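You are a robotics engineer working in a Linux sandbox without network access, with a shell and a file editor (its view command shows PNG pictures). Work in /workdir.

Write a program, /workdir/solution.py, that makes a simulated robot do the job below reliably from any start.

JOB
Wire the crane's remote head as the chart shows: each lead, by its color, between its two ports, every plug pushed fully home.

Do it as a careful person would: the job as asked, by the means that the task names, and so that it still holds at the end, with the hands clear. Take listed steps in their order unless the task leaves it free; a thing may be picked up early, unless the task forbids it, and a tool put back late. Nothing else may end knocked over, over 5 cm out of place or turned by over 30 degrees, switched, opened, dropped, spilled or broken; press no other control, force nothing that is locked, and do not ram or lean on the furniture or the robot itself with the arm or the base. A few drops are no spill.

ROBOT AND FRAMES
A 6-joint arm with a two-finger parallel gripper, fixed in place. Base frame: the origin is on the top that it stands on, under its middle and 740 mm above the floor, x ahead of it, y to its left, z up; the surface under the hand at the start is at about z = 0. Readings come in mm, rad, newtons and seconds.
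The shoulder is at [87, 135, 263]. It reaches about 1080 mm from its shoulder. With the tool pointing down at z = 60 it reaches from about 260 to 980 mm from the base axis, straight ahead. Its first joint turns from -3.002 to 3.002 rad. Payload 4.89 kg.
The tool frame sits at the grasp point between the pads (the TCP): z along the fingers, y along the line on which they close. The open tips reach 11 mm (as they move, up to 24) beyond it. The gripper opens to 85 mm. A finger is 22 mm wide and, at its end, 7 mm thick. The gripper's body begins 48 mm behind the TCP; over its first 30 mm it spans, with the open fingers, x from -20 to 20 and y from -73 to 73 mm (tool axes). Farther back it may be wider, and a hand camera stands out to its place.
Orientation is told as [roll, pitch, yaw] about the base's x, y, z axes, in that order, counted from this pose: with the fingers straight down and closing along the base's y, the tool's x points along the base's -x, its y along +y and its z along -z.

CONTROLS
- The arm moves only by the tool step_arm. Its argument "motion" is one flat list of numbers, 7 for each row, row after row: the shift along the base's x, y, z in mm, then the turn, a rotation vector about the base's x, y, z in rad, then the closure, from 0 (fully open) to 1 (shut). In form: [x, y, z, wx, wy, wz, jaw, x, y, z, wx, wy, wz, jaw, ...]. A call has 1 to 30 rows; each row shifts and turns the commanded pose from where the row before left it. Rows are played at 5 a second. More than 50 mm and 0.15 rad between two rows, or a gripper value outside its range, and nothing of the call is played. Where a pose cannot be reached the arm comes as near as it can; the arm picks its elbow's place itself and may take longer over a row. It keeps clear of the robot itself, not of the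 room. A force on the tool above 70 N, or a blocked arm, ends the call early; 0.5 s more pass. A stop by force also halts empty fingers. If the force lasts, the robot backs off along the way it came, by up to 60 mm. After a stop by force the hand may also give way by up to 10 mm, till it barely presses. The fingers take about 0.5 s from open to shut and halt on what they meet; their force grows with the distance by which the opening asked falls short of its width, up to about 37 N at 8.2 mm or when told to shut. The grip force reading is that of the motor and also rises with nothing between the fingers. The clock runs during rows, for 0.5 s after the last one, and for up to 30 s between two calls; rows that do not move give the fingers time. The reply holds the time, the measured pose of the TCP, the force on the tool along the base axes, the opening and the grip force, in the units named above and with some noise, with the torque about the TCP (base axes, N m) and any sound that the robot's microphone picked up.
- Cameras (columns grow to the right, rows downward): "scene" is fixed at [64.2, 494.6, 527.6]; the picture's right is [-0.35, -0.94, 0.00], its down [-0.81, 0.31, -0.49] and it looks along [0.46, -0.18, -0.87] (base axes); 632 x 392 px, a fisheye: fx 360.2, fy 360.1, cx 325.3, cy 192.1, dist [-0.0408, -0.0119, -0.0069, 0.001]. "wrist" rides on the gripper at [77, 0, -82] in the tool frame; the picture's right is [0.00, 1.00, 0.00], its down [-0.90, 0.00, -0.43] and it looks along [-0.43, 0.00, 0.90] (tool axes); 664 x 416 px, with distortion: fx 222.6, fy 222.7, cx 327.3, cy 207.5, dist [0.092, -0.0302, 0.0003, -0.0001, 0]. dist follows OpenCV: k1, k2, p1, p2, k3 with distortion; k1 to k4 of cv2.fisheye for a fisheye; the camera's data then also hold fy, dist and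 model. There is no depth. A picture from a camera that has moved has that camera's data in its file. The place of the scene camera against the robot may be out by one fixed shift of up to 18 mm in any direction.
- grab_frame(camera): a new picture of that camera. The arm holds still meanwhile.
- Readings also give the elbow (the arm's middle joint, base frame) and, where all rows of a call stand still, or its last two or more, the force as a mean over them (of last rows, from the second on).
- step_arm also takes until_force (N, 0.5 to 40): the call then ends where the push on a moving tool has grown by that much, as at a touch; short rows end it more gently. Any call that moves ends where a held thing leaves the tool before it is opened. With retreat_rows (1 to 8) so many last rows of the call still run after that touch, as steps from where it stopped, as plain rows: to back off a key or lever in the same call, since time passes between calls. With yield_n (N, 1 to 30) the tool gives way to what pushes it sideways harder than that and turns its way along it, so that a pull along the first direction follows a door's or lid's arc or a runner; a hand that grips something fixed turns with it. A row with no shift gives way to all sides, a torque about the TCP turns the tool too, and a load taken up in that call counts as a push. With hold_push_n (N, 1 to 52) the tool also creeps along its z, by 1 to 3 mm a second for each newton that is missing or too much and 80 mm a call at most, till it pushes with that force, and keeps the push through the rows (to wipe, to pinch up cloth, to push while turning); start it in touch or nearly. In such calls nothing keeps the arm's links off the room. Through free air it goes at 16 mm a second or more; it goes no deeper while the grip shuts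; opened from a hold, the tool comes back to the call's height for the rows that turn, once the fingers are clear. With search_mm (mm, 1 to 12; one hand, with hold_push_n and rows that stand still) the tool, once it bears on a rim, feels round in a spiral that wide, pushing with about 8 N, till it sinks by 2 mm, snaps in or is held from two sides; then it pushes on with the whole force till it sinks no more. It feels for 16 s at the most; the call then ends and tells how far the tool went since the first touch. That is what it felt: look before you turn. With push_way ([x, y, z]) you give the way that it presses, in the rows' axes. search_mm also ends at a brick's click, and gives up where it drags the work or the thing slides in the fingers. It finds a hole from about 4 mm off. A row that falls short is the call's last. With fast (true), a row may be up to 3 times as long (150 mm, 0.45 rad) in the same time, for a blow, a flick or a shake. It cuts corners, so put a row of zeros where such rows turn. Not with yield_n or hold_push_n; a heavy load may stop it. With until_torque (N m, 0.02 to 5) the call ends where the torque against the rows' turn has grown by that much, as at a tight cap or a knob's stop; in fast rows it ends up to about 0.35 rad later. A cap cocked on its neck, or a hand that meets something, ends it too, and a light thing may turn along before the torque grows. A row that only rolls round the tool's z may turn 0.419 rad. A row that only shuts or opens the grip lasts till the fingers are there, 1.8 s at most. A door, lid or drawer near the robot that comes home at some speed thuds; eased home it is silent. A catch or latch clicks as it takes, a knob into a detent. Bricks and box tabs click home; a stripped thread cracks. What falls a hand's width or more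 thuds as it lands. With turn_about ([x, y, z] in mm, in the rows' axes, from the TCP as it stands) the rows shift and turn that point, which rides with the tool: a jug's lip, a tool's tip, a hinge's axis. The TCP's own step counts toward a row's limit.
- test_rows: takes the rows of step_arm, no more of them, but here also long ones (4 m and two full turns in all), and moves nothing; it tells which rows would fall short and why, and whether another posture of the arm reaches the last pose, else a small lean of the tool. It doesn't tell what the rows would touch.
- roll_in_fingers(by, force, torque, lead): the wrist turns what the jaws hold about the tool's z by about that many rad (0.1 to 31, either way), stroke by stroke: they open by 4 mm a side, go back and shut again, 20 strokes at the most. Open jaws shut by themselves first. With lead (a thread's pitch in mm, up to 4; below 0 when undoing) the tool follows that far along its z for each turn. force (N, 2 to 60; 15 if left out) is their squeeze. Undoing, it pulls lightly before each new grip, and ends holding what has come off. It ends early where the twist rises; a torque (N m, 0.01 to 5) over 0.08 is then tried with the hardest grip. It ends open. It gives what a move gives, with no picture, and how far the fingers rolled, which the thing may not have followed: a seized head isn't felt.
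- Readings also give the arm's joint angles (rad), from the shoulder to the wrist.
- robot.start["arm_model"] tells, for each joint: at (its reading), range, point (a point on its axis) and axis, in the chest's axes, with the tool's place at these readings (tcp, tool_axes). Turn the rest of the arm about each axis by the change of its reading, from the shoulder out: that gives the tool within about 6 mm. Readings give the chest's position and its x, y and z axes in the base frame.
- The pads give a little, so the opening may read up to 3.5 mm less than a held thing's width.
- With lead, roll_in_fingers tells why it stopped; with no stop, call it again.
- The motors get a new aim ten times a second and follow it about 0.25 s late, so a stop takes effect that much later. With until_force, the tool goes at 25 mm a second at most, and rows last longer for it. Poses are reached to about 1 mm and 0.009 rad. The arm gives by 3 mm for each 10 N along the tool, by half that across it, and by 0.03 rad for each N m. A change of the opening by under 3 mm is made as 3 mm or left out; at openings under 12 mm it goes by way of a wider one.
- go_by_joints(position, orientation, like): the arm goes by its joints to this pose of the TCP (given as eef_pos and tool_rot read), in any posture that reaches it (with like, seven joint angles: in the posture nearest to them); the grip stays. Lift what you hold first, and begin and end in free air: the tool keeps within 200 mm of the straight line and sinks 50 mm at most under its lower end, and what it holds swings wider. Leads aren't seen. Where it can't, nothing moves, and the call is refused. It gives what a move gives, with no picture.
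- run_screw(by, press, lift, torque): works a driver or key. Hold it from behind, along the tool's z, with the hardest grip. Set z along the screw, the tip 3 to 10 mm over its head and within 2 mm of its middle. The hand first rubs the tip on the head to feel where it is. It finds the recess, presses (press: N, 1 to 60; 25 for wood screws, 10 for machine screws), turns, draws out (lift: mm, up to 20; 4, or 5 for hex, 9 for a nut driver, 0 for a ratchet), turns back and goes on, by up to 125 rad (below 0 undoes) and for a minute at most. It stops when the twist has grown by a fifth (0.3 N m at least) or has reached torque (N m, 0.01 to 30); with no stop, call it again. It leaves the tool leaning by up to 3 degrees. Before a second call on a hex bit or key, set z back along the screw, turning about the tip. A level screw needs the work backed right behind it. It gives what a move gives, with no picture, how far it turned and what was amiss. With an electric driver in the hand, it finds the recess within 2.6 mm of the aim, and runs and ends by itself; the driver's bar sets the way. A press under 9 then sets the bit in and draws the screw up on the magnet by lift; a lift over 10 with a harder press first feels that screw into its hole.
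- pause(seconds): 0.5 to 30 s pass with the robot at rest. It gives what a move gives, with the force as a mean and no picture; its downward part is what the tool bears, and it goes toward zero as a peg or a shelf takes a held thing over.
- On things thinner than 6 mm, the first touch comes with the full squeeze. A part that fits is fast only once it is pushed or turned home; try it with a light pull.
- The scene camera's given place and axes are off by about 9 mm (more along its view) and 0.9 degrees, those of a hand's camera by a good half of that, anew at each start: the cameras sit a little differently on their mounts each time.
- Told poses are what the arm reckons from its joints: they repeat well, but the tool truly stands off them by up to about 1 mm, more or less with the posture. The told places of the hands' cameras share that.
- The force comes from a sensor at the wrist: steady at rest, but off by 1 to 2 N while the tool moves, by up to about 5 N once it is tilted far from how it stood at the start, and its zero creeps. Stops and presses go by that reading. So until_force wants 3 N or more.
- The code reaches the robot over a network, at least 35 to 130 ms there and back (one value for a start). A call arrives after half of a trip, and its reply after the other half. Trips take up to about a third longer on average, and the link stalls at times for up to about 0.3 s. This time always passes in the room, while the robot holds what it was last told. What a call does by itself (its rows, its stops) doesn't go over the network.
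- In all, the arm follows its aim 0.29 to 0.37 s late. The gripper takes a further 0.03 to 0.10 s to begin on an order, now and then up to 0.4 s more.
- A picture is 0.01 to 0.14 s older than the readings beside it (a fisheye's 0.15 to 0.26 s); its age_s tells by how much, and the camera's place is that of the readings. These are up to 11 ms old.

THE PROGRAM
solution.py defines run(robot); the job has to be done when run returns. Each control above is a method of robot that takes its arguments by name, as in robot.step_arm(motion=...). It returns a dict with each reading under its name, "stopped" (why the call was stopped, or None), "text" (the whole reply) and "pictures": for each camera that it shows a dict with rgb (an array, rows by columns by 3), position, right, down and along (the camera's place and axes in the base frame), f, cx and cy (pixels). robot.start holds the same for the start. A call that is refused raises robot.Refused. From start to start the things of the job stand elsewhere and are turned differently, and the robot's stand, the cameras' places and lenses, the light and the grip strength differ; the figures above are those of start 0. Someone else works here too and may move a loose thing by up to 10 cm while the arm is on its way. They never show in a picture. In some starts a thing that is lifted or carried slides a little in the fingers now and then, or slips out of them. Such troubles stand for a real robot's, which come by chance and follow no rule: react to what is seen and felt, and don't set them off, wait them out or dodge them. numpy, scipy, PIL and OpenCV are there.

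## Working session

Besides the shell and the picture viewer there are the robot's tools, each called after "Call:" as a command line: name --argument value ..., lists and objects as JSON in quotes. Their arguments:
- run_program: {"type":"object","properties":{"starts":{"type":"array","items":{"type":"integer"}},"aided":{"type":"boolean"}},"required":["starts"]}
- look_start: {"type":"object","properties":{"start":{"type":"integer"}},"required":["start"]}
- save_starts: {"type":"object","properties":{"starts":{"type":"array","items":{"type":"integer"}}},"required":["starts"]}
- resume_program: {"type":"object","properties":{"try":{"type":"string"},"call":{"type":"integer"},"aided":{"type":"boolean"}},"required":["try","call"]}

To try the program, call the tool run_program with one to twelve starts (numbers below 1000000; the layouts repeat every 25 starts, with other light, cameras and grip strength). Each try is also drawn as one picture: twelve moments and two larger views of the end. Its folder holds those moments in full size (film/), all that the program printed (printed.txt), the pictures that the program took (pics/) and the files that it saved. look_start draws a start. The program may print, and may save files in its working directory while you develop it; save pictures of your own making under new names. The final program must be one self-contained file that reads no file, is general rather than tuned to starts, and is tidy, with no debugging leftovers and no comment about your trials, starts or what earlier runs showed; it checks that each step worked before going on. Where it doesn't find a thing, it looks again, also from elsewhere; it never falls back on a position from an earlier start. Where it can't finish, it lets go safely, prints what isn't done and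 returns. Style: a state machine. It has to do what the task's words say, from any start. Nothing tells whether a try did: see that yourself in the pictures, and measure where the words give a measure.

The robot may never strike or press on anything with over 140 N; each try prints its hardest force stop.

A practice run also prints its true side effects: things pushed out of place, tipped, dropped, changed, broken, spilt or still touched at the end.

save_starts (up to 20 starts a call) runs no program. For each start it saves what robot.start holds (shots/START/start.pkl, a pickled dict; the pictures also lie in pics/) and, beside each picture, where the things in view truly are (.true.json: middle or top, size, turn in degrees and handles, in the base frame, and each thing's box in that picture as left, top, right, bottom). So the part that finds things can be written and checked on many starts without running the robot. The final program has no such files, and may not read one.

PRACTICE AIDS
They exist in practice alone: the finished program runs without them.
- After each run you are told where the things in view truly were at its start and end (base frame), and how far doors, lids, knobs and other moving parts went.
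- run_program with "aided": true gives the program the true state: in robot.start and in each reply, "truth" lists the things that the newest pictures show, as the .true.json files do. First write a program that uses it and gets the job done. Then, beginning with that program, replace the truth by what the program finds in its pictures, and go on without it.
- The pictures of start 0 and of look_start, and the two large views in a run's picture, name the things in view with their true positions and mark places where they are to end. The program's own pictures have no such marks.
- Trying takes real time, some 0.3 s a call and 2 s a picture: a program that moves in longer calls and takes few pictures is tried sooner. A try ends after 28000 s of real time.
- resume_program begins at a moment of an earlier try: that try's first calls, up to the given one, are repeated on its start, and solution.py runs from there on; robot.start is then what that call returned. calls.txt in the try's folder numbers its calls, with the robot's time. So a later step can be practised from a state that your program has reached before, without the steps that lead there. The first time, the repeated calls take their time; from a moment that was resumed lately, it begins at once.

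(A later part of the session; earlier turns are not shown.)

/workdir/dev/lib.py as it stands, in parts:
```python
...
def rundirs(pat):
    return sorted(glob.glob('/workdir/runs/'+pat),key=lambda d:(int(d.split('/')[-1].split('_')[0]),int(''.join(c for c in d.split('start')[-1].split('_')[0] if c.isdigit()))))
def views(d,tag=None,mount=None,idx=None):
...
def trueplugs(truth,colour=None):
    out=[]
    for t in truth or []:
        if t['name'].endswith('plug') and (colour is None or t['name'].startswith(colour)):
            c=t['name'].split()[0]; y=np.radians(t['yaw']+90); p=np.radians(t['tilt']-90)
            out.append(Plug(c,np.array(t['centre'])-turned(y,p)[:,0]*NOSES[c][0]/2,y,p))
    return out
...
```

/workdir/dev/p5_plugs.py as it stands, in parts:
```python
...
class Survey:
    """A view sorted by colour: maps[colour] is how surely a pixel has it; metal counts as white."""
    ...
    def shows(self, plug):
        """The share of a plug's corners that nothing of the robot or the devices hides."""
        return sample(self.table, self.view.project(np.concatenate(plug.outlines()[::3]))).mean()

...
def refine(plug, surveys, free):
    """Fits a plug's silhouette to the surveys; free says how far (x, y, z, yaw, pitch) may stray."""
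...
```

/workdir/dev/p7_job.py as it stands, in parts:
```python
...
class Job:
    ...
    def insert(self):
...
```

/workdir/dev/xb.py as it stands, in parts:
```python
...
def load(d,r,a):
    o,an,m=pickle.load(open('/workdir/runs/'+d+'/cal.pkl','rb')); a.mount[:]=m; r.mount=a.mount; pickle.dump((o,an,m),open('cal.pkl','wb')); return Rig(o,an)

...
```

```bash
cd /workdir; cat dev/p3_rig.py dev/p4_ports.py dev/p5_plugs.py
```

```text
# ---------------------------------------------------------------- the row of devices

DEVICE_TOP = 76.0
DEVICE_DEPTH = 118.0
SCREW_TABS = np.array([165.0, 0.0, -215.0, -390.0])


@dataclass
class Rig:
    origin: np.ndarray
    angle: float

    def point(self, u, v, z=0.0):
        u, v, z = (np.asarray(a, float)[..., None] for a in np.broadcast_arrays(u, v, z))
        return self.origin + u * heading(self.angle) + v * heading(self.angle + np.pi / 2) + z * UP

    def local(self, points):
        return (points - self.origin) @ turned(self.angle)

    @property
    def inward(self):
        """The yaw of a plug that points into a port."""
        return self.angle - np.pi / 2


def tints(rgb):
    """How red, green, blue and yellow each pixel is, whatever its brightness."""
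    red, green, blue = cv2.split(cv2.GaussianBlur(np.float32(rgb), (0, 0), 0.6))
    total = red + green + blue + 20
    return {"red": (red - np.maximum(green, blue)) / total,
            "green": (green - np.maximum(red, blue)) / total,
            "blue": (blue - (2 * red + green) / 3) / total,
            "yellow": (np.minimum(red, green) - blue) / total}


def find_rig(views):
    """Finds the red battery beside the blue controller; gives the rig and how well it fits."""
    cell, reach = 5.0, 50
    x, y = np.meshgrid(np.arange(-400, 1150, cell), np.arange(-1150, 1150, cell))
    grid = np.stack([x, y, np.full_like(x, DEVICE_TOP)], -1)
    layers = {"red": [], "blue": []}
    for view in views:
        tint, clear, pixels = tints(view.rgb), view.clear(), view.project(grid)
        layers["red"].append(sample(ramp(tint["red"], 0.08, 0.14) * clear, pixels))
        layers["blue"].append(sample(ramp(tint["blue"], 0.015, 0.05) * clear, pixels))
    agreed = {name: np.sort(layer, 0)[-2] for name, layer in layers.items()}
    offsets = np.stack(np.meshgrid(*[np.arange(-reach, reach + 1) * cell] * 2), -1)
    best = (0.0, None)
    for angle in np.radians(np.arange(-180, 180, 4)):
        u, v = np.moveaxis(offsets @ turned(angle)[:2, :2], -1, 0)
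        scores = []
        for name, middle, half in (("red", 140, 42), ("blue", -25, 89)):
            outside = np.maximum(np.abs(u - middle) - half, np.abs(v) - DEVICE_DEPTH / 2)
            top, rim = outside < 0, (outside >= 0) & (outside < 35)
            kernel = np.float32(top / top.sum() - rim / rim.sum())
            scores.append(cv2.filter2D(agreed[name], -1, kernel, borderType=cv2.BORDER_CONSTANT))
        score = np.minimum(*scores) + 0.5 * np.maximum(*scores) * (np.minimum(*scores) > 0.1)
        at = np.unravel_index(score.argmax(), score.shape)
        if score[at] > best[0]:
            origin = Rig(grid[at] * [1, 1, 0], angle).point(-25, DEVICE_DEPTH / 2)
            best = (score[at] / 1.0, Rig(origin, angle))
    return best[1], best[0]


# ---------------------------------------------------------------- ports

PORT_HEIGHT = 40.0
FACE_CELL = 0.5
LABEL_RISE = 21.3
LABELS = {"OUT": (34.8, 12.2, -0.25), "POWER": (52.4, 10.4, 0.1), "PAN": (33.4, 12.2, 0.25),
          "TILT": (34.8, 12.2, -0.2), "VIDEO": (51.0, 12.2, 0.4)}  # width, height, offset along u
RIMS = {"red": (7.5, 7.5), "green": (13.5, 10.0), "blue": (13.5, 10.0), "white": (16.0, 6.5)}


@dataclass(frozen=True)
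class Port:
    device: str
    label: str
    colour: str
    u: float

    def __str__(self):
        return f"{self.device} {self.label}"


PORTS = [Port("battery", "OUT", "red", 165), Port("controller", "POWER", "red", 60),
         Port("controller", "PAN", "green", 0), Port("controller", "TILT", "blue", -60),
         Port("head", "PAN", "green", -155), Port("head", "TILT", "blue", -215),
         Port("head", "VIDEO", "white", -275), Port("monitor", "VIDEO", "white", -390)]


def face_grid(margin=0.0):
    """Offsets (u, z) from a port's middle that cover it and its label, as seen from the front."""
    return np.meshgrid(np.arange(29 + margin, -29.1 - margin, -FACE_CELL),
                       np.arange(31 + margin, -10.1 - margin, -FACE_CELL))


def fine_detail(image):
    return cv2.GaussianBlur(image, (0, 0), 0.8) - cv2.GaussianBlur(image, (0, 0), 6)


@cache
def port_pattern(port):
    """What a port looks like: a bright rim round a dark hole, under its white label."""
    u, z = face_grid()
    word = np.zeros((200, 700), np.uint8)
    cv2.putText(word, port.label, (30, 150), cv2.FONT_HERSHEY_SIMPLEX, 4, 255, 17, cv2.LINE_AA)
    left, top, width, height = cv2.boundingRect(word)
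    wide, high, offset = LABELS[port.label]
    pixels = np.stack([left + width * (0.5 - (u - offset) / wide),
                       top + height * (0.5 - (z - LABEL_RISE) / high)], -1)
    half = np.array(RIMS[port.colour]) / 2
    edge = np.hypot(u, z) - half[0] if port.colour == "red" else np.maximum(abs(u) - half[0], abs(z) - half[1])
    hole = 1.2 * np.exp(-(edge / 0.7) ** 2) - 0.6 * (edge < -0.5)
    return fine_detail(np.float32(sample(word, pixels) / 255 + hole))


def sight_ports(view, rig, margin):
    """Where the ports show in a view, within margin of where the rig has them: [(port, pixel)]."""
    brightness, clear = np.log(np.float32(view.rgb[..., 1]) + 12), view.clear()
    sightings = []
    for port in PORTS:
        sight = rig.local(view.place) - [port.u, 0, PORT_HEIGHT]
        u, z = face_grid()
        cover = sample(clear, view.project(rig.point(port.u + u[::8, ::8], 0, PORT_HEIGHT + z[::8, ::8])))
        if cover.mean() < 0.97 or sight[1] / np.dot(sight, sight) < 0.0017:
            continue
        u, z = face_grid(margin)
        patch = sample(brightness, view.project(rig.point(port.u + u, 0, PORT_HEIGHT + z)), 4.0)
        scores = cv2.matchTemplate(fine_detail(patch), port_pattern(port), cv2.TM_CCOEFF_NORMED)
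        row, column = np.unravel_index(scores[1:-1, 1:-1].argmax(), np.array(scores.shape) - 2)
        near = scores[row:row + 3, column:column + 3]
        if near[1, 1] == near.max() and near[1, 1] > 0.4:
            peak = [at + 1 + (line[0] - line[2]) / (2 * (line[0] - 2 * line[1] + line[2]) - 1e-9)
                    for at, line in ((column, near[1]), (row, near[:, 1]))]
            du, dz = margin - FACE_CELL * np.array(peak)
            sightings.append((port, view.project(rig.point(port.u + du, 0, PORT_HEIGHT + dz)), near[1, 1]))
    return sightings


def fit_rig(views, rig, mount, margin):
    """Fits the rig's pose and the camera's mount (changed in place) to the ports in the views.

    Gives the rig and the ports whose sightings agree with it, one entry for each sighting.
    """
    sightings = [(view, sight_ports(view, rig, margin)) for view in views]
    sightings = [(view, seen) for view, seen in sightings if seen]
    if not sightings:
        return rig, []
    spread = np.array([4.0, 4.0, 4.0, 0.008, 0.008, 0.008])

    def misses(values):
        mount[:] = values[4:]
        trial = Rig(values[:3], values[3])
        return np.concatenate([view.project(trial.point([s[0].u for s in seen], 0, PORT_HEIGHT))
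                               - [s[1] for s in seen] for view, seen in sightings])

    def residuals(values):
        return np.r_[misses(values).ravel(), 0.3 * values[4:] / spread, 0.3 * values[2] / 3]

    values = np.r_[rig.origin, rig.angle, mount]
    for scale in (margin / 2, margin / 8, 0.4):
        values = least_squares(residuals, values, loss="cauchy", f_scale=max(scale, 0.4),
                               x_scale=np.r_[4, 4, 4, 0.01, spread]).x
    ports = [s[0] for _, seen in sightings for s in seen]
    fit_rig.dbg=(sightings,misses(values))
    return Rig(values[:3], values[3]), [p for p, miss in zip(ports, misses(values)) if np.hypot(*miss) < 1.2]


# ---------------------------------------------------------------- plugs and leads in pictures

COLOURS = ("red", "green", "blue", "white")
BODY_LENGTH = 32.0
BODIES = {"red": (13.0, 13.0), "green": (15.0, 14.0), "blue": (15.0, 14.0), "white": (21.0, 13.0)}
NOSES = {"red": (10.0, 5.5, 5.5), "green": (13.0, 11.7, 8.0), "blue": (13.0, 11.7, 8.0), "white": (9.0, 14.0, 4.5)}


@dataclass(frozen=True, eq=False)
class Plug:
    """A plug by the middle of its body; the x of its axes points along the nose."""
    colour: str
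    centre: np.ndarray
    yaw: float
    pitch: float = 0.0
    on_side: bool = False
    match: float = 0.0

    @property
    def axes(self):
        return turned(self.yaw, self.pitch)

    @property
    def section(self):
        """Width and height as it lies."""
        return BODIES[self.colour][::-1 if self.on_side else 1]

    def flat(self):
        """The same plug, taken to lie on its broad face."""
        return replace(self, on_side=False, centre=np.r_[self.centre[:2], BODIES[self.colour][1] / 2])

    def outlines(self):
        """Corner points of the body, the sleeve, the start of the cable and the nose."""
        rear = -BODY_LENGTH / 2
        nose, *nose_section = NOSES[self.colour]
        nose_section = nose_section[::-1 if self.on_side else 1]
        parts = [prism(rear, -rear, *np.subtract(self.section, 0.8)), cone(rear, 4.2, rear - 11, 2.8),
                 cone(rear - 11, 2.3, rear - 22, 2.3), prism(-rear, nose - rear, *nose_section)]
        axes = self.axes
        return [self.centre + part @ axes.T for part in parts]


@cache
def prism(back, front, width, height):
    return np.array([[x, y * width / 2, z * height / 2] for x in (back, front) for y in (-1, 1) for z in (-1, 1)])


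@cache
def cone(back, back_radius, front, front_radius):
    return np.array([[x, radius * np.cos(turn), radius * np.sin(turn)] for turn in np.arange(6) * np.pi / 3
                     for x, radius in ((back, back_radius), (front, front_radius))])


def depth_inside(corners, pixels):
    """How far each pixel lies inside the hull of the corners; below 0 outside."""
    hull = corners[cv2.convexHull(np.float32(corners), returnPoints=False).ravel()]
    edges = np.roll(hull, -1, 0) - hull
    normals = edges[:, ::-1] * [-1, 1] / (np.hypot(*edges.T)[:, None] + 1e-9)
    return (normals @ pixels.T - (normals * hull).sum(1)[:, None]).min(0)


class Survey:
    """A view sorted by colour: maps[colour] is how surely a pixel has it; metal counts as white."""

    def __init__(self, view, rig):
        self.view = view
        self.table = self.table_mask(rig)
        red, green, blue = cv2.split(cv2.GaussianBlur(np.float32(view.rgb), (0, 0), 0.6))
        yellow = np.float32(np.interp(green, [100, 200], [1.8, 0.55]))
        least_blue = np.float32(np.interp(green, [115, 150], [0.10, 0.03]))
        self.strengths = {
            "red": ((red - green - yellow * np.maximum(green - blue, 0)) / np.minimum(red + green + 40, 300) - 0.025) / 0.08,
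            "green": ((green - np.maximum(red, blue)) / (red + green + 40) - 0.02) / 0.08,
            "blue": ((blue - red) / (blue + red + 60) - least_blue) / 0.07 * ramp(blue - green, -4, 4)}
        self.maps = {colour: ramp(strength, 0, 1) for colour, strength in self.strengths.items()}
        vivid = np.maximum.reduce(list(self.maps.values()))
        pale = self.paleness(green, blue, vivid)
        fringe = cv2.dilate(self.maps["blue"], np.ones((3, 3)))
        self.strengths["white"] = np.minimum((pale - 0.04) / 0.12, 1.6) * (1 - np.maximum(vivid, fringe))
        self.strengths["blue"] = np.maximum(self.strengths["blue"], fringe * ramp(pale, 0.1, 0.4))
        self.maps = {colour: ramp(strength, 0, 1) for colour, strength in self.strengths.items()}
        self.bare = self.table * (1 - np.maximum.reduce(list(self.maps.values())))

    def table_mask(self, rig):
        """1 where the view shows the table in front of the devices, or what lies on it."""
        height, width = self.view.rgb.shape[:2]
        rays = self.view.rays(np.stack(np.mgrid[:height:4, :width:4][::-1], -1) + 1.5) @ turned(rig.angle)
        eye = rig.local(self.view.place)
        u, v, _ = np.moveaxis(eye + rays * (eye[2] / np.maximum(-rays[..., 2:], 1e-3)), -1, 0)
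        nearest = 3 + max(0.0, -eye[1]) * DEVICE_TOP / max(eye[2] - DEVICE_TOP, 1.0)
        on_tab = (v < 27) & (np.abs(u[..., None] - SCREW_TABS).min(-1) < 14)
        ahead = (v > nearest) & (v < 520) & (u > -600) & (u < 380) & ~on_tab
        return cv2.resize(np.float32(ahead), (width, height)) * self.view.clear()

    def paleness(self, green, blue, vivid):
        """How much less yellow a pixel is than the table, be that in the sun or in the shade."""
        pale = (blue + 4) / (green + 4)
        bare = (self.table > 0.9) & (cv2.dilate(vivid, np.ones((5, 5))) < 0.3) & (pale < 1.0)
        levels = np.geomspace(12, 256, 9)
        bands = [pale[bare & (green >= low) & (green < high)] for low, high in zip(levels, levels[1:])]
        known = [(level, np.median(band)) for level, band in zip(1.2 * levels, bands) if len(band) > 200]
        pale -= np.interp(green, *zip(*known or [(0, 0.75)]))
        coarse = np.uint8(np.clip(128 + 250 * pale * bare, 0, 255))[::4, ::4]
        return pale - cv2.resize(np.float32(cv2.medianBlur(coarse, 25)) - 128, pale.shape[::-1]) / 250

    def scale(self, point):
        """Pixels for each mm at a point."""
        return self.view.focal[0] / np.linalg.norm(point - self.view.place)

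    def shows(self, plug):
        """The share of a plug's corners that nothing of the robot or the devices hides."""
        return sample(self.table, self.view.project(np.concatenate(plug.outlines()[::3]))).mean()

    def blobs(self, colour, rig):
        """Places where the colour is too thick for a cable."""
        cell = 1.5
        u, v, _ = rig.local(self.view.place)
        grid = rig.point(*np.meshgrid(u + np.arange(-330, 330, cell), np.arange(max(v - 260, 0), v + 260, cell)), 8)
        flat = sample(self.maps[colour] * self.table, self.view.project(grid))
        disc = cv2.getStructuringElement(cv2.MORPH_ELLIPSE, (9, 9))
        thick = cv2.filter2D(flat, -1, disc / disc.sum())
        thick = np.uint8(thick > np.maximum(0.5, 0.75 * cv2.dilate(flat, disc)))
        count, _, stats, middles = cv2.connectedComponentsWithStats(thick)
        return [grid[round(middles[i, 1]), round(middles[i, 0])] for i in range(1, count) if 12 < stats[i, 4] < 900]


class Patch:
    """The pixels of a survey round a plug, to hold that plug's silhouette against."""

    def __init__(self, survey, plug, margin, any_yaw=False):
        self.view = survey.view
        scale = survey.scale(plug.centre)
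        stride = max(1, round(scale * (1.5 if any_yaw else 0.8)))
        corners = np.concatenate(plug.outlines()[:2] + plug.outlines()[3:])
        if any_yaw:
            corners = plug.centre + np.array([30 * heading(turn) for turn in np.arange(8) * np.pi / 4])
        corners = self.view.project(corners)
        low = np.clip(corners.min(0) - margin * scale, 0, None).astype(int)
        high = np.minimum(corners.max(0) + margin * scale + 1, survey.table.shape[::-1]).astype(int)
        pixels = np.mgrid[low[0]:max(high[0], low[0]):stride, low[1]:max(high[1], low[1]):stride].reshape(2, -1).T
        self.pixels = pixels[depth_inside(corners, pixels) > -margin * scale]
        at = self.pixels[:, 1], self.pixels[:, 0]
        strength = survey.strengths[plug.colour][at]
        core = np.hypot(*(self.pixels - self.view.project(plug.centre)).T) < 7 * scale
        level = max(0.5, np.percentile(np.r_[0, strength[core]], 60))
        self.own = ramp(strength, max(0, 0.2 * level - 0.3), 0.6 * level)
        metal = (survey.maps["white"][at] + survey.maps["blue"][at]) * (plug.colour != "white")
        self.solid = np.minimum(1, self.own + metal)
        others = sum(survey.maps[colour][at] for colour in COLOURS if colour not in (plug.colour, "white"))
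        self.weight = survey.table[at] * np.clip(1 - others, 0.25, 1) * stride / scale

    def compare(self, plug):
        """What is expected and what is seen, of the plug's own colour and of it together with metal."""
        *coloured, nose = [ramp(depth_inside(self.view.project(part), self.pixels), -1.3, 1.3)
                           for part in plug.outlines()]
        coloured = np.maximum.reduce(coloured)
        tinted = nose * self.own * (plug.colour in ("white", "blue"))
        expected = np.r_[np.maximum(coloured, tinted), np.maximum(coloured, nose)]
        weight = np.tile(self.weight, 2)
        return expected * weight, np.r_[self.own, self.solid] * weight


def overlap(patches, plug):
    expected, seen = np.concatenate([patch.compare(plug) for patch in patches], 1)
    return np.minimum(expected, seen).sum() / (np.maximum(expected, seen).sum() + 1e-6)


def refine(plug, surveys, free):
    """Fits a plug's silhouette to the surveys; free says how far (x, y, z, yaw, pitch) may stray."""
    free = np.array(free, float)
    for margin in (6.0, 3.5):
        patches, first = [Patch(survey, plug, margin) for survey in surveys], plug

        def moved(values):
            shift = values * free
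            return replace(first, centre=first.centre + shift[:3], yaw=first.yaw + shift[3], pitch=first.pitch + shift[4])

        def residuals(values):
            trial = moved(values)
            resting = [(trial.centre[2] - level) / max(free[2], 1e-3), trial.pitch / max(free[4], 1e-3)] if free[2] else [0, 0]
            return np.concatenate([np.subtract(*patch.compare(trial)) for patch in patches] + [values * 0.1, resting])

        level = plug.section[1] / 2
        values = np.zeros(5)
        for _ in range(5):
            misses = residuals(values)
            slopes = np.array([(residuals(values + 0.03 * step) - misses) / 0.03 if free @ step else 0 * misses
                               for step in np.eye(5)])
            change = -np.linalg.solve(slopes @ slopes.T + 0.5 * np.eye(5), slopes @ misses)
            values += 1.3 * change
            if np.abs(change).max() < 0.02:
                break
        plug = moved(values)
    return replace(plug, match=overlap([Patch(survey, plug, 3.5) for survey in surveys], plug))


def best_surveys(plug, surveys, count):
    """The surveys that show a plug best."""
    rated = [(survey.scale(plug.centre) * survey.shows(plug) ** 3, survey) for survey in surveys]
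    rated.sort(key=lambda pair: -pair[0])
    return [survey for rating, survey in rated[:count] if rating > max(0.3, 0.6 * rated[0][0])]


def plug_at(colour, point, surveys):
    """The plug that best explains a blob of its colour, or None."""
    guess = Plug(colour, np.r_[point[:2], BODIES[colour][1] / 2], 0.0)
    surveys = best_surveys(guess, surveys, 2)
    if not surveys:
        return None
    patches = [Patch(surveys[0], guess, 2.0, any_yaw=True)]
    yaw = max(np.arange(12) * np.pi / 12, key=lambda yaw: sum(overlap(patches, replace(guess, yaw=yaw + half)) for half in (0, np.pi)))
    trials = [replace(guess, yaw=yaw + half, on_side=on_side, centre=np.r_[point[:2], BODIES[colour][1 - on_side] / 2])
              for half in (0, np.pi) for on_side in {False, colour == "white"}]
    return max((refine(trial, surveys, (4, 4, 0, 0.15, 0)) for trial in trials), key=lambda plug: plug.match)


def find_plugs(colour, surveys, rig):
    """All that may be a plug of this colour lying on the table, the surest first."""
    points, plugs = [], []
    for survey in surveys:
        for point in survey.blobs(colour, rig):
            if all(np.linalg.norm(point - other) > 9 for other in points):
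                points.append(point)
    found = [plug for point in points if (plug := plug_at(colour, point, surveys))
             and rig.local(np.concatenate(plug.outlines()[::3]))[:, 1].min() > -3]
    for plug in sorted(found, key=lambda plug: -plug.match):
        if all(np.linalg.norm(plug.centre - other.centre) > 12 for other in plugs):
            plugs.append(plug)
    return plugs
```

```bash
cd /workdir; cat solution.py; cat tmp/sol_drive.py; cat tmp/lg.py tmp/pm.py; ls runs | tail -8; cat runs/021_start0/printed.txt; grep -n ROLL runs/021_start0/moves.txt | cut -c1-220 | head -30
```

```text
import sys; sys.path.insert(0,"/workdir")
from dev.drive import *
def run(robot):
    job=drive(robot,resume=('018_start0',33),maxsteps=0); a=job.arm
    def until(stop,state,col):
        job.tries.clear(); job.tries.update({c:99 for c in ORDER if c!=col}); job.tries[col]=1
        for _ in range(12):
            if state.name in stop: return state
            state=job.step(state)
    for col,pick in (('green',1),('white',1)):
        job.tries.clear(); job.surveys=[]; job.in_way_of=None; job.port=job.open_ports(col)[0]
        job.last_seen[col]=(-40,220) if col=='green' else (-200,120)
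        for k in range(3):
            job.surveys=[]; P=sorted(job.search(col),key=lambda p:job.rig.local(p.centre)[1]); job.plug=P[-1]
            print(col,k,[(t['foot_top_z'],t['tilt']) for t in job.r.truth if t['name']==col+' plug'],[job.desc(p) for p in P])
            s=job.step(State.INSPECT)
            if job.aside is None: job.chosen=replace(job.chosen,lift=5.5 if k<2 else 1.5)
            if k<2: job.chosen=replace(job.chosen,yaw=a.yaw_near(job.plug.yaw+(np.pi if col=='green' else 0),job.plug.centre),lean=0,back=2)
            s=job.step(s); print('  ',s,a.opening)
            if k<2: job.r.tag='ROLL'; job.roll_over(-1)
            else:
                for _ in range(4):
                    if s.name=='FIND_PLUG': break
                    s=job.step(s)
    print(job.brief)
import sys; sys.path.insert(0,"/workdir")
from dev.drive import *
def run(robot):
    drive(robot,maxsteps=85)
import sys,re,glob
d=glob.glob('/workdir/runs/'+sys.argv[1])[0]; lo=int(sys.argv[2]) if len(sys.argv)>2 else 0; hi=int(sys.argv[3]) if len(sys.argv)>3 else 9999; c=0; pend=[]
for l in open(d+'/log.txt'):
    l=re.sub(r' cpu[\d.]+','',l.rstrip()).replace('controller','ctl').replace(' tp0','').replace('FIND_PLUG','FIND').replace('INSPECT','INSP').replace('CHECK_PORT','CHK')
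    m=re.match(r'\[(\d+)\|',l)
    if not m: pend.append(l.strip()); continue
    c=int(m.group(1))
    if 'CHK -> ' in l or 'FIND -> INSP' in l and len(sys.argv)<5: l=l.split(' err')[0] if 'FIND -> INSP' in l else l
    if lo<=c<=hi: print(l.replace(' -> ','>'),' ; '.join(pend))
    pend=[]
"""pm.py RUN idx-list [maps] : pictures (and maps) of a run"""
import sys
from dev.lib import *
ims=[]
for spec in sys.argv[2:]:
    r,idx=spec.split(':'); d=rundirs(r)[0]; o,an,m=pickle.load(open(d+'/cal.pkl','rb')); rig=Rig(o,an)
    V=views(d,mount=m,idx=[int(i) for i in idx.split(',')])
    for v in V:
        ims.append(label(v.rgb,f'{r} {v.i} {v.tag}'))
        if sys.argv[1]=='m': S=Survey(v,rig); ims.append(showmaps(S.maps,S.table))
sc=0.75 if len(ims)>9 else 1
grid([cv2.resize(np.uint8(np.clip(i,0,255)),None,fx=sc,fy=sc,interpolation=cv2.INTER_AREA) for i in ims],4 if sc<1 else (2 if len(ims) in(2,4) else 3))
017_start0
018_start0
019_start1
019_start2
019_start3
019_start4
020_start3
021_start0
 | calls 33 pics 0 t 53.7
green 0 [([0.0, 14.0], 90), ([0.0, 14.0], 90)] ['green (-37,174,7) hd-92 m0.89 err(-0.9,0.5,0.0) dy-0.0 tp0', 'green (-34,226,7) hd-92 m0.88 err(-1.3,0.7,0.0) dy-0.1 tp0']
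   State.CARRY 14.9
green 1 [([0.0, 14.0], 90), ([0.0, 14.0], 90)] ['green (-37,174,7) hd-92 m0.89 err(-1.1,0.6,0.0) dy-0.1 tp0', 'green (-34,220,7) hd-91 m0.89 err(-1.7,1.1,0.0) dy0.3 tp0']
   State.CARRY 14.9
green 2 [([0.0, 14.0], 90), ([0.0, 14.0], 90)] ['green (-36,174,7) hd-92 m0.88 err(-1.3,0.4,0.0) dy-0.1 tp0', 'green (-35,215,7) hd-89 m0.87 err(-1.2,1.2,0.0) dy-0.0 tp0']
   State.CARRY 15.1
white 0 [([0.0, 13.0], 90), ([0.0, 13.0], 90)] ['white (-196,64,7) hd91 m0.90 err(-0.3,-0.3,-0.5) dy0.4 tp0', 'white (-197,116,7) hd91 m0.87 err(0.6,-0.4,-0.5) dy0.3 tp0']
   State.CARRY 20.9
white 1 [([0.0, 13.0], 90), ([0.0, 13.0], 90)] ['white (-196,64,7) hd91 m0.89 err(-0.1,-0.5,-0.5) dy-0.7 tp0', 'white (-196,110,7) hd89 m0.87 err(0.7,-0.6,-0.5) dy0.0 tp0']
   State.CARRY 20.9
white 2 [([0.0, 13.0], 90), ([0.0, 13.0], 90)] ['white (-196,64,7) hd91 m0.89 err(-0.1,-0.3,-0.5) dy-0.7 tp0', 'white (-197,105,7) hd87 m0.88 err(0.0,0.2,-0.5) dy-0.3 tp0']
   State.FIND_PLUG 36.0
['G', 'GRASP>FIND']
14:47 ROLL t 77.3 5 {} [607.6, 456.2, 54.2] [-0.003, 0.0, -0.037] F [0.0, 0.3, -0.3] w 14.9 37.1 q7 0.543  []
15:48 ROLL t 80.3 11 {} [608.7, 475.6, 39.9] [-0.908, -0.002, -0.033] F [-0.4, 0.5, -1.0] w 14.9 36.9 q7 0.991  []
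16:49 ROLL t 82.3 6 {'until_force': 6} [608.7, 475.1, 27.1] [-0.906, 0.0, -0.033] F [-0.7, 1.0, -0.8] w 14.9 37.3 q7 0.99  []
17:50 ROLL t 83.5 2 {} [609.4, 472.7, 30.4] [-0.906, -0.002, -0.033] F [-0.4, 1.6, -1.3] w 22.8 0.1 q7 0.988  []
18:51 ROLL t 86.1 9 {} [609.4, 500.3, 52.5] [-0.906, -0.002, -0.033] F [-0.2, 0.5, -1.7] w 22.8 0.1 q7 1.009  []
19:52 ROLL t 87.8 4 {} [609.6, 500.3, 109.5] [-0.906, -0.002, -0.033] F [-0.6, 1.1, -0.8] w 22.8 0.1 q7 1.009  []
20:53 ROLL t 90.2 8 {} [609.8, 500.1, 109.8] [-0.005, 0.006, -0.035] F [-0.2, -0.3, 0.3] w 22.8 0.0 q7 0.592  []
21:54 ROLL t 94.2 16 {} [601.0, 503.2, 160.8] [-0.007, 0.262, 1.571] F [-0.8, -0.2, 0.0] w 85.2 0.1 q7 -0.918  []
22:55 PIC 4 ROLL
34:67 ROLL t 111.3 5 {} [608.4, 450.5, 54.2] [0.0, 0.005, -0.005] F [0.3, 0.0, -0.2] w 14.9 36.5 q7 0.501  []
35:68 ROLL t 114.3 11 {} [607.8, 469.5, 39.3] [-0.906, 0.0, -0.004] F [-0.6, 0.9, -1.4] w 14.9 37.3 q7 0.96  []
36:69 ROLL t 116.1 5 {'until_force': 6} [607.7, 469.4, 27.2] [-0.904, 0.0, -0.003] F [-0.6, 1.0, -1.1] w 14.9 36.3 q7 0.96  []
37:70 ROLL t 117.4 2 {} [608.2, 467.2, 30.3] [-0.904, 0.0, -0.003] F [-0.6, 0.7, -1.5] w 22.8 0.1 q7 0.958  []
38:71 ROLL t 120.0 9 {} [607.8, 494.4, 52.6] [-0.911, 0.002, -0.003] F [0.3, 0.2, -1.0] w 22.8 0.0 q7 0.984  []
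39:72 ROLL t 121.6 4 {} [607.9, 494.5, 109.2] [-0.909, 0.0, -0.002] F [0.1, 0.9, -1.4] w 22.8 0.0 q7 0.983  []
40:73 ROLL t 124.0 8 {} [608.1, 494.1, 109.9] [0.0, -0.004, 0.0] F [0.0, 0.6, 0.0] w 22.8 0.1 q7 0.552  []
41:74 ROLL t 128.0 16 {} [600.4, 503.6, 160.5] [-0.004, 0.258, 1.571] F [-0.4, -0.3, -0.3] w 84.7 0.1 q7 -0.918  []
42:75 PIC 8 ROLL
87:120 ROLL t 191.1 5 {} [440.6, 346.4, 54.2] [-0.004, 0.004, 0.024] F [-0.2, -0.2, -0.9] w 20.9 36.4 q7 0.452  []
88:121 ROLL t 194.1 11 {} [440.7, 365.0, 41.2] [-0.909, -0.004, 0.023] F [-0.5, 0.6, -1.4] w 20.9 36.8 q7 0.991  []
89:122 ROLL t 195.9 5 {'until_force': 6} [440.7, 365.1, 29.4] [-0.908, -0.003, 0.023] F [-0.2, 0.6, -0.7] w 20.9 36.7 q7 0.991  []
90:123 ROLL t 197.1 2 {} [440.9, 362.6, 32.4] [-0.908, -0.003, 0.023] F [-0.2, 0.6, -0.8] w 28.8 0.1 q7 0.99  []
91:124 ROLL t 199.7 9 {} [440.0, 390.0, 53.6] [-0.908, -0.003, 0.023] F [-0.1, 0.7, -1.1] w 28.8 0.1 q7 1.016  []
92:125 ROLL t 201.3 4 {} [440.2, 389.8, 110.7] [-0.904, 0.005, 0.022] F [-0.5, 0.4, -1.0] w 28.8 0.1 q7 1.007  []
93:126 ROLL t 203.7 8 {} [440.6, 389.7, 110.6] [0.0, 0.0, 0.024] F [-0.3, -0.3, -0.4] w 28.8 0.0 q7 0.524  []
94:127 ROLL t 207.6 15 {} [439.9, 404.2, 160.6] [-0.002, 0.263, 1.571] F [-0.4, -0.1, -0.8] w 85.2 0.0 q7 -0.888  []
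95:128 PIC 18 ROLL
107:140 ROLL t 224.5 5 {} [442.0, 341.4, 54.1] [-0.007, 0.002, -0.014] F [0.3, -0.4, -0.7] w 20.9 36.7 q7 0.482  []
108:141 ROLL t 227.5 11 {} [442.1, 360.5, 41.3] [-0.907, -0.002, -0.014] F [-0.3, 1.2, -0.8] w 20.9 36.9 q7 1.011  []
109:142 ROLL t 229.3 5 {'until_force': 6} [441.8, 359.3, 29.3] [-0.906, -0.002, -0.014] F [0.0, 0.4, -1.3] w 20.9 36.6 q7 1.009  []
```

```bash
cd /workdir; cp solution.py tmp/sol_roll.py; sed -i 's/maxsteps=85/maxsteps=130/' tmp/sol_drive.py; cp tmp/sol_drive.py solution.py
```

```text
(no output)
```

Call:
run_program --starts '[1,3,4,5,6,8]' --aided true

```text
start 1: the program ran to its end; ended at 522 s after 355 calls; force stops 0; side effects: none; picture: runs/022_start1/film.png
truly, at the start (base frame, mm): red lead middle [246.0, -721.0, 3.0]; red plug middle [238.0, -606.0, 7.0], turned 17.0 degrees; red plug middle [188.0, -622.0, 7.0], turned 17.0 degrees; green lead middle [394.0, -791.0, 3.0]; green plug middle [392.0, -659.0, 7.0], turned 12.0 degrees; green plug middle [341.0, -670.0, 7.0], turned 12.0 degrees; blue lead middle [323.0, -379.0, 3.0]; blue plug middle [301.0, -508.0, 7.0], turned 159.0 degrees; blue plug middle [253.0, -490.0, 7.0], turned 159.0 degrees; white lead middle [335.0, -470.0, 10.0]; white plug middle [349.0, -583.0, 7.0], turned 169.0 degrees; white plug middle [298.0, -573.0, 7.0], turned 169.0 degrees
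truly, at the end (base frame, mm): red lead middle [250.0, -803.0, 22.0]; red plug middle [141.0, -750.0, 40.0], turned 90.0 degrees; red plug middle [141.0, -855.0, 40.0], turned 90.0 degrees; green lead middle [262.0, -614.0, 20.0]; green plug middle [140.0, -535.0, 40.0], turned 90.0 degrees; green plug middle [140.0, -690.0, 40.0], turned 90.0 degrees; blue lead middle [262.0, -551.0, 21.0]; blue plug middle [139.0, -630.0, 40.0], turned 90.0 degrees; blue plug middle [139.0, -475.0, 40.0], turned 90.0 degrees; white lead middle [246.0, -349.0, 27.0]
All eight plugs are home.
R R W INSPE>FIND W G G B B | calls 355 pics 93 t 521.8

start 3: the program ran to its end; ended at 505 s after 365 calls; force stops 0; side effects: none; picture: runs/022_start3/film.png
truly, at the start (base frame, mm): red lead middle [757.0, -333.0, 3.0]; red plug middle [711.0, -228.0, 7.0], turned 37.0 degrees; red plug middle [669.0, -259.0, 7.0], turned 37.0 degrees; green lead middle [620.0, -215.0, 3.0]; green plug middle [559.0, -164.0, 7.0], turned 15.0 degrees; green plug middle [509.0, -177.0, 7.0], turned 15.0 degrees; blue lead middle [462.0, 38.0, 3.0]; blue plug middle [587.0, -2.0, 7.0], turned -119.0 degrees; blue plug middle [562.0, -47.0, 7.0], turned -119.0 degrees; white lead middle [552.0, -58.0, 3.0]; white plug middle [657.0, -97.0, 7.0], turned -157.0 degrees; white plug middle [609.0, -117.0, 7.0], turned -157.0 degrees
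truly, at the end (base frame, mm): red lead middle [744.0, -321.0, 22.0]; red plug middle [630.0, -360.0, 40.0], turned 135.0 degrees; red plug middle [704.0, -434.0, 40.0], turned 135.0 degrees; green lead middle [589.0, -164.0, 20.0]; green plug middle [477.0, -209.0, 40.0], turned 135.0 degrees; green plug middle [587.0, -319.0, 40.0], turned 135.0 degrees; blue lead middle [575.0, -134.0, 20.0]; blue plug middle [544.0, -276.0, 40.0], turned 135.0 degrees; blue plug middle [434.0, -167.0, 40.0], turned 135.0 degrees; white lead middle [390.0, 6.0, 24.0]; white plug middle [393.0, -123.0, 40.0], turned 135.0 degrees; white plug middle [312.0, -41.0, 40.0], turned 135.0 degrees; wiring chart middle [336.0, -418.0, 183.0], turned 136.0 degrees
All eight plugs are home.
R R W W GRASP>MOVE GRASP>MOVE G G B B | calls 365 pics 89 t 504.8

start 4: the program ran to its end; ended at 606 s after 413 calls; force stops 0; side effects: none; picture: runs/022_start4/film.png
truly, at the start (base frame, mm): red lead middle [827.0, 310.0, 3.0]; red plug middle [735.0, 379.0, 7.0], turned 66.0 degrees; red plug middle [714.0, 331.0, 7.0], turned 66.0 degrees; green lead middle [711.0, 384.0, 3.0]; green plug middle [582.0, 410.0, 7.0], turned 90.0 degrees; green plug middle [582.0, 358.0, 7.0], turned 90.0 degrees; blue lead middle [261.0, 356.0, 3.0]; blue plug middle [389.0, 387.0, 7.0], turned -88.0 degrees; blue plug middle [391.0, 335.0, 7.0], turned -88.0 degrees; white lead middle [400.0, 334.0, 3.0]; white plug middle [514.0, 349.0, 7.0], turned -96.0 degrees; white plug middle [509.0, 298.0, 7.0], turned -95.0 degrees; wiring chart middle [541.0, -20.0, 183.0], turned 180.0 degrees
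truly, at the end (base frame, mm): red lead middle [752.0, 350.0, 22.0]; red plug middle [700.0, 241.0, 40.0], turned -180.0 degrees; red plug middle [805.0, 241.0, 40.0], turned -180.0 degrees; green lead middle [565.0, 362.0, 20.0]; green plug middle [485.0, 240.0, 40.0], turned 180.0 degrees; green plug middle [640.0, 239.0, 40.0], turned -180.0 degrees; blue lead middle [503.0, 348.0, 23.0]; blue plug middle [425.0, 240.0, 40.0], turned 180.0 degrees; blue plug middle [580.0, 240.0, 40.0], turned -180.0 degrees; white lead middle [308.0, 349.0, 21.0]; white plug middle [365.0, 242.0, 40.0], turned -180.0 degrees; white plug middle [250.0, 242.0, 39.0], turned 180.0 degrees
All eight plugs are home.
R R clr GRASP>MOVE clr GRASP>MOVE W W G G GRASP>MOVE B B | calls 413 pics 106 t 606.4

start 5: the program ran to its end; ended at 681 s after 482 calls; force stops 0; side effects: none; picture: runs/022_start5/film.png
truly, at the start (base frame, mm): red lead middle [679.0, 344.0, 4.0]; red plug middle [563.0, 357.0, 7.0], turned 95.0 degrees; red plug middle [571.0, 306.0, 7.0], turned 96.0 degrees; green lead middle [671.0, 359.0, 4.0]; green plug middle [581.0, 452.0, 7.0], turned 61.0 degrees; green plug middle [549.0, 409.0, 7.0], turned 53.0 degrees; blue lead middle [252.0, 334.0, 3.0]; blue plug middle [341.0, 430.0, 7.0], turned -54.0 degrees; blue plug middle [371.0, 388.0, 7.0], turned -54.0 degrees; white lead middle [347.0, 342.0, 4.0]; white plug middle [462.0, 363.0, 7.0], turned -98.0 degrees; white plug middle [455.0, 312.0, 7.0], turned -98.0 degrees; wiring chart middle [520.0, -19.0, 183.0], turned 180.0 degrees
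truly, at the end (base frame, mm): red lead middle [752.0, 350.0, 22.0]; red plug middle [700.0, 241.0, 40.0], turned 180.0 degrees; red plug middle [805.0, 241.0, 40.0], turned -180.0 degrees; green lead middle [565.0, 362.0, 19.0]; green plug middle [485.0, 240.0, 40.0], turned 180.0 degrees; green plug middle [640.0, 240.0, 40.0], turned -180.0 degrees; blue lead middle [463.0, 347.0, 23.0]; blue plug middle [580.0, 239.0, 40.0], turned -180.0 degrees; blue plug middle [425.0, 240.0, 40.0], turned -180.0 degrees; white lead middle [325.0, 347.0, 25.0]; white plug middle [365.0, 242.0, 40.0], turned 180.0 degrees; white plug middle [250.0, 242.0, 40.0], turned 180.0 degrees; wiring chart middle [520.0, -19.0, 183.0], turned 180.0 degrees
All eight plugs are home.
R R clr GRASP>MOVE clr GRASP>FIND clr GRASP>FIND clr GRASP>FIND clr GRASP>FIND clr GRASP>FIND clr GRASP>FIND W W G G GRASP>MOVE B B | calls 482 pics 127 t 681.4

start 6: the program ran to its end; ended at 511 s after 351 calls; force stops 0; side effects: none; picture: runs/022_start6/film.png
truly, at the start (base frame, mm): red lead middle [823.0, -366.0, 3.0]; red plug middle [720.0, -315.0, 7.0], turned 77.0 degrees; red plug middle [708.0, -365.0, 7.0], turned 77.0 degrees; green lead middle [603.0, -272.0, 3.0]; green plug middle [565.0, -152.0, 7.0], turned 20.0 degrees; green plug middle [516.0, -170.0, 7.0], turned 20.0 degrees; blue lead middle [547.0, 113.0, 3.0]; blue plug middle [612.0, -1.0, 7.0], turned -162.0 degrees; blue plug middle [563.0, -18.0, 7.0], turned -162.0 degrees; white lead middle [411.0, 10.0, 3.0]; white plug middle [507.0, -53.0, 7.0], turned -137.0 degrees; white plug middle [469.0, -89.0, 7.0], turned -137.0 degrees
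truly, at the end (base frame, mm): red lead middle [744.0, -320.0, 22.0]; red plug middle [630.0, -360.0, 40.0], turned 135.0 degrees; red plug middle [704.0, -434.0, 40.0], turned 135.0 degrees; green lead middle [611.0, -172.0, 20.0]; green plug middle [477.0, -209.0, 40.0], turned 135.0 degrees; green plug middle [586.0, -319.0, 40.0], turned 135.0 degrees; blue lead middle [575.0, -134.0, 21.0]; blue plug middle [544.0, -276.0, 40.0], turned 135.0 degrees; blue plug middle [434.0, -166.0, 40.0], turned 135.0 degrees; white lead middle [429.0, -5.0, 21.0]; white plug middle [394.0, -122.0, 39.0], turned 135.0 degrees; white plug middle [312.0, -41.0, 40.0], turned 135.0 degrees; wiring chart middle [319.0, -416.0, 183.0], turned 135.0 degrees
All eight plugs are home.
R R W W GRASP>MOVE G G B B | calls 351 pics 85 t 511.2

start 8: the program ran to its end; ended at 531 s after 370 calls; force stops 0; side effects: none; picture: runs/022_start8/film.png
truly, at the start (base frame, mm): red lead middle [385.0, -827.0, 3.0]; red plug middle [364.0, -714.0, 7.0], turned 23.0 degrees; red plug middle [317.0, -734.0, 7.0], turned 23.0 degrees; green lead middle [275.0, -685.0, 5.0]; green plug middle [340.0, -577.0, 7.0], turned -28.0 degrees; green plug middle [294.0, -553.0, 7.0], turned -28.0 degrees; blue lead middle [405.0, -417.0, 4.0]; blue plug middle [499.0, -508.0, 7.0], turned -145.0 degrees; blue plug middle [457.0, -538.0, 7.0], turned -146.0 degrees; white lead middle [356.0, -378.0, 4.0]; white plug middle [345.0, -492.0, 7.0], turned 163.0 degrees; white plug middle [296.0, -475.0, 7.0], turned 161.0 degrees; wiring chart middle [-23.0, -585.0, 183.0], turned 90.0 degrees
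truly, at the end (base frame, mm): red lead middle [350.0, -803.0, 22.0]; red plug middle [241.0, -750.0, 40.0], turned 90.0 degrees; red plug middle [241.0, -855.0, 40.0], turned 90.0 degrees; green lead middle [280.0, -656.0, 20.0]; green plug middle [240.0, -690.0, 40.0], turned 90.0 degrees; green plug middle [240.0, -535.0, 40.0], turned 90.0 degrees; blue lead middle [348.0, -515.0, 21.0]; blue plug middle [240.0, -630.0, 39.0], turned 90.0 degrees; blue plug middle [239.0, -475.0, 40.0], turned 90.0 degrees; white lead middle [345.0, -377.0, 22.0]; white plug middle [242.0, -415.0, 40.0], turned 90.0 degrees; white plug middle [242.0, -300.0, 40.0], turned 90.0 degrees; wiring chart middle [-23.0, -585.0, 183.0], turned 90.0 degrees
All eight plugs are home.
R R W W GRASP>MOVE GRASP>MOVE G G B B | calls 370 pics 89 t 531.3
```

View /workdir/runs/022_start5/film.png

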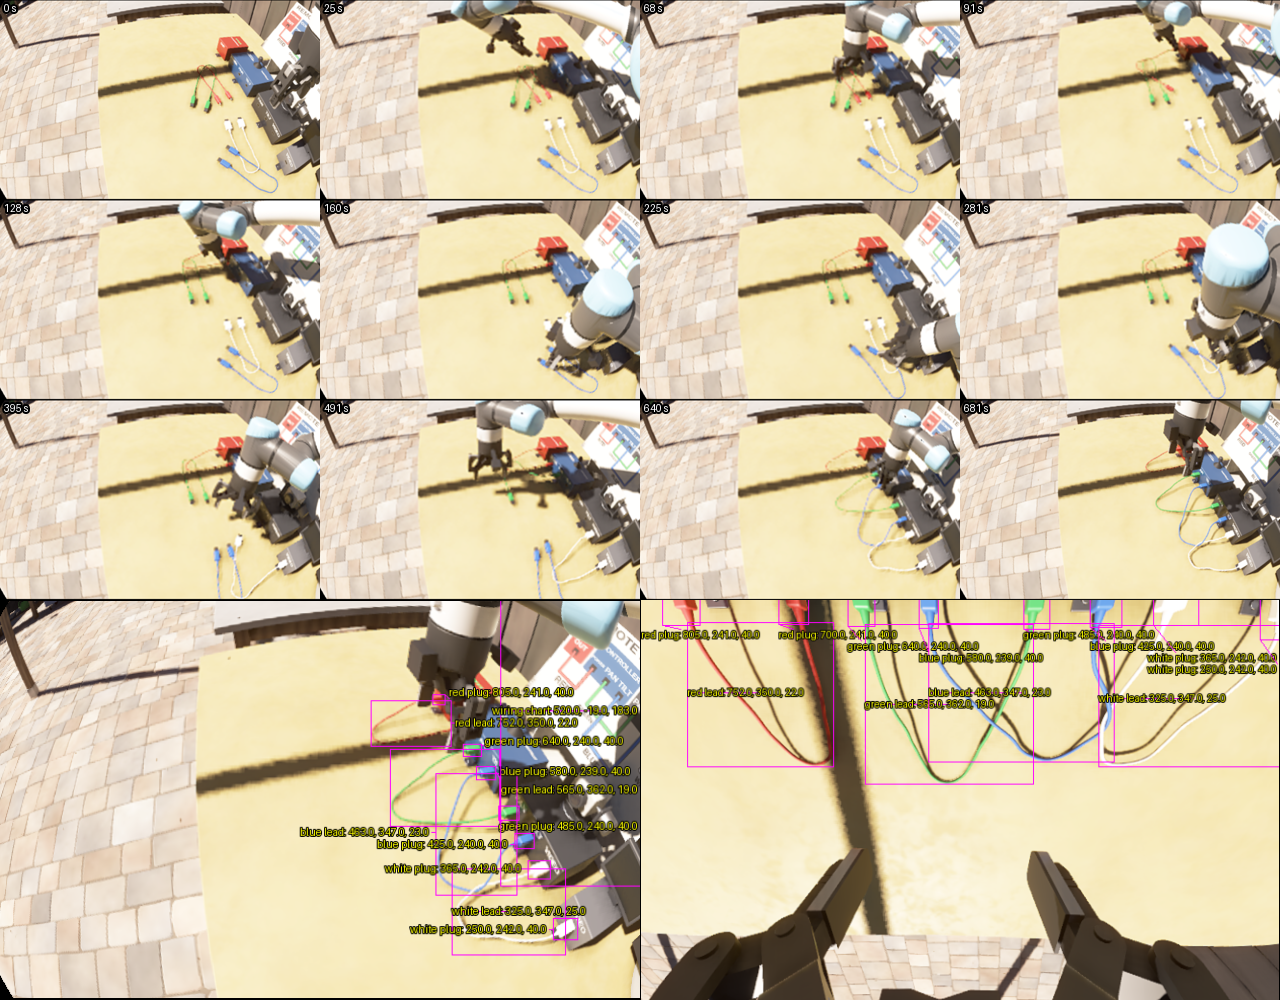

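```bash
cd /workdir; python tmp/lg.py 022_start5 80 260 | cut -c1-260; python tmp/lg.py 022_start1 90 160 | cut -c1-260
```

```text
[82|28] CARRY>INSERT inhand err(0.7,-0.9,0.5) pitch0 yaw-1 
[86|29] INSERT>CHK  push 11.7:0 9.7:1 8.4:4 6.6:7 5.8:10 4.9:14 0.6:9S True
[97|29] CHK>FIND  seated? ctl POWER True m0.80 (1.1,0.0,0.0) true (-0.4,-0.4,0.1)
[100|30] FIND>INSP blue (-305,195,7) hd126 m0.81 
[106|33] INSP>GRASP blue (-305,195,7) hd126 m0.85 err(-0.4,0.0,0.0) dy-0.1>out of white grasp lean0 roll0 back2 lift1.0 op30 swing0 foul23 clr112
[111|35] GRASP>MOVE_ASIDE w15.2 
[117|36] MOVE_ASIDE>FIND to (-248,214,7) 
[122|36] FIND>INSP blue (-275,152,7) hd130 m0.81 
[128|39] INSP>GRASP blue (-274,153,7) hd129 m0.85 err(-1.2,-0.1,0.0) dy0.3>out of white grasp lean25 roll0 back18 lift1.0 op30 swing0 foul31 clr24
[133|41] GRASP>FIND w30.1 
[141|42] FIND>INSP blue (-275,152,7) hd130 m0.81 
[147|45] INSP>GRASP blue (-275,153,7) hd129 m0.85 err(-1.3,0.0,0.0) dy0.5>out of white grasp lean25 roll0 back18 lift1.0 op30 swing0 foul30 clr23
[152|47] GRASP>FIND w30.1 
[160|48] FIND>INSP blue (-275,152,7) hd130 m0.81 
[166|51] INSP>GRASP blue (-275,153,7) hd129 m0.84 err(-1.2,0.0,0.0) dy0.3>out of white grasp lean25 roll0 back18 lift1.0 op30 swing0 foul27 clr24
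[171|53] GRASP>FIND w30.1 
[179|54] FIND>INSP blue (-275,152,7) hd130 m0.81 
[185|57] INSP>GRASP blue (-274,152,7) hd129 m0.85 err(-1.4,-0.2,0.0) dy0.4>out of white grasp lean25 roll0 back18 lift1.0 op30 swing0 foul24 clr23
[190|59] GRASP>FIND w30.1 
[198|60] FIND>INSP blue (-275,152,7) hd130 m0.81 
[204|63] INSP>GRASP blue (-274,153,7) hd129 m0.84 err(-1.2,0.0,0.0) dy0.5>out of white grasp lean25 roll0 back18 lift1.0 op30 swing0 foul30 clr24
[209|65] GRASP>FIND w30.1 
[217|66] FIND>INSP blue (-275,152,7) hd130 m0.80 
[223|69] INSP>GRASP blue (-274,152,7) hd129 m0.85 err(-1.3,-0.3,0.0) dy0.4>out of white grasp lean25 roll0 back18 lift1.0 op30 swing0 foul21 clr23
[228|71] GRASP>FIND w30.1 
[236|72] FIND>INSP white (-189,82,7) hd83 m0.90 
[242|75] INSP>GRASP white (-190,82,7) hd82 m0.88 err(0.1,-0.5,-0.5) dy-0.3>monitor VIDEO grasp lean0 roll0 back4 lift1.5 op36 swing-82 foul45 clr15
[247|77] GRASP>CARRY w21.1 held(3.9,0.0,-19.0) 
[253|78] CARRY>INSERT inhand err(0.6,-0.5,0.3) pitch0 yaw1 
[257|79] INSERT>CHK  push 10.9:0 8.3:5 6.5:6(1,5) 4.4:7 2.6:11 -1.0:1(-4,9)S -2.0:9(-3,8) -2.7:16 True
[91|30] INSERT>CHK  push 11.5:-0 9.2:2 7.5:5 7.0:8 5.6:10 4.6:14 0.2:10S True
[102|30] CHK>FIND  seated? ctl POWER False m0.66 (0.3,-4.9,0.0) true (-0.4,-0.2,-0.4) ; seated? ctl POWER True m0.82 (-0.2,-2.9,0.0) true (-0.4,-0.2,-0.4)
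[107|32] FIND>INSP white (-122,169,6) hd78 m0.85 
[113|35] INSP>GRASP white (-122,170,6) hd79 m0.83 err(-0.0,1.5,-0.5) dy-0.4>monitor VIDEO grasp lean0 roll0 back4 lift1.5 op36 swing-79 foul0 clr101
[118|37] GRASP>CARRY w21.1 held(4.2,0.0,-19.2) 
[124|38] CARRY>INSERT inhand err(-0.4,0.4,0.2) pitch0 yaw1 
[128|39] INSERT>CHK  push 10.4:-1 8.6:1 6.5:4 4.5:7(-0,5) 3.2:9 -0.6:6(-1,6)S -1.5:10(4,-5) True
[140|39] CHK>FIND  seated? monitor VIDEO True m0.90 (0.3,-0.9,0.0) true (-0.4,-0.1,-0.4)
[143|40] FIND>INSP white (-207,467,6) hd-23 m0.83 
[145|41] INSP>FIND white (-207,467,6) hd-23 m0.83 err(-18.0,263.2,-0.5) dy-107.4>head VIDEO 
[150|43] FIND>INSP white (-215,202,6) hd81 m0.87 
[155|45] INSP>GRASP white (-216,203,6) hd83 m0.89 err(0.2,0.1,-0.5) dy-1.5>head VIDEO grasp lean-33 roll0 back8 lift5.5 op36 swing-83 foul210 clr96
[160|47] GRASP>CARRY w21.1 held(-3.2,-0.0,-32.5) 
```

```bash
cd /workdir; python tmp/pm.py m 022_start5:42,41; python - <<'E'
import sys; sys.path.insert(0,'/workdir')
from dev.lib import *
d=rundirs('022_start5')[0]; o,an,m=pickle.load(open(d+'/cal.pkl','rb')); rig=Rig(o,an)
for v in views(d,tag='GRASP',mount=m):
    S=Survey(v,rig); T=trueplugs(v.truth); 
    if not T: print(v.i,'none'); continue
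    q=min(T,key=lambda q:np.linalg.norm(q.centre-v.tcp)); f=refine(q,[S],(2,2,0,.05,0))
    print(v.i,q.colour,'shows%.2f'%S.shows(q),'m%.2f'%f.match,np.round(f.centre-q.centre,1))
E
```

```text
21 red shows1.00 m0.90 [ 1.  -0.4  0. ]
27 red shows1.00 m0.89 [1.1 0.6 0. ]
35 blue shows1.00 m0.83 [0.2 0.1 0. ]
41 blue shows1.00 m0.83 [-0.9 -0.9  0. ]
47 blue shows1.00 m0.81 [-1.2 -1.5  0. ]
53 blue shows1.00 m0.83 [-0.6 -0.9  0. ]
59 blue shows1.00 m0.83 [-0.9 -0.9  0. ]
65 blue shows1.00 m0.82 [-1.  -1.1  0. ]
71 blue shows1.00 m0.83 [-1.  -1.1  0. ]
77 white shows1.00 m0.81 [0.3 0.1 0. ]
83 white shows1.00 m0.90 [0.3 0.5 0. ]
91 green shows1.00 m0.90 [0.6 0.5 0. ]
97 green shows1.00 m0.91 [ 0.1 -0.1  0. ]
103 blue shows0.62 m0.91 [-0.4  0.1  0. ]
107 blue shows1.00 m0.90 [-0.4  0.1  0. ]
113 blue shows1.00 m0.88 [-0.2  0.1  0. ]
```

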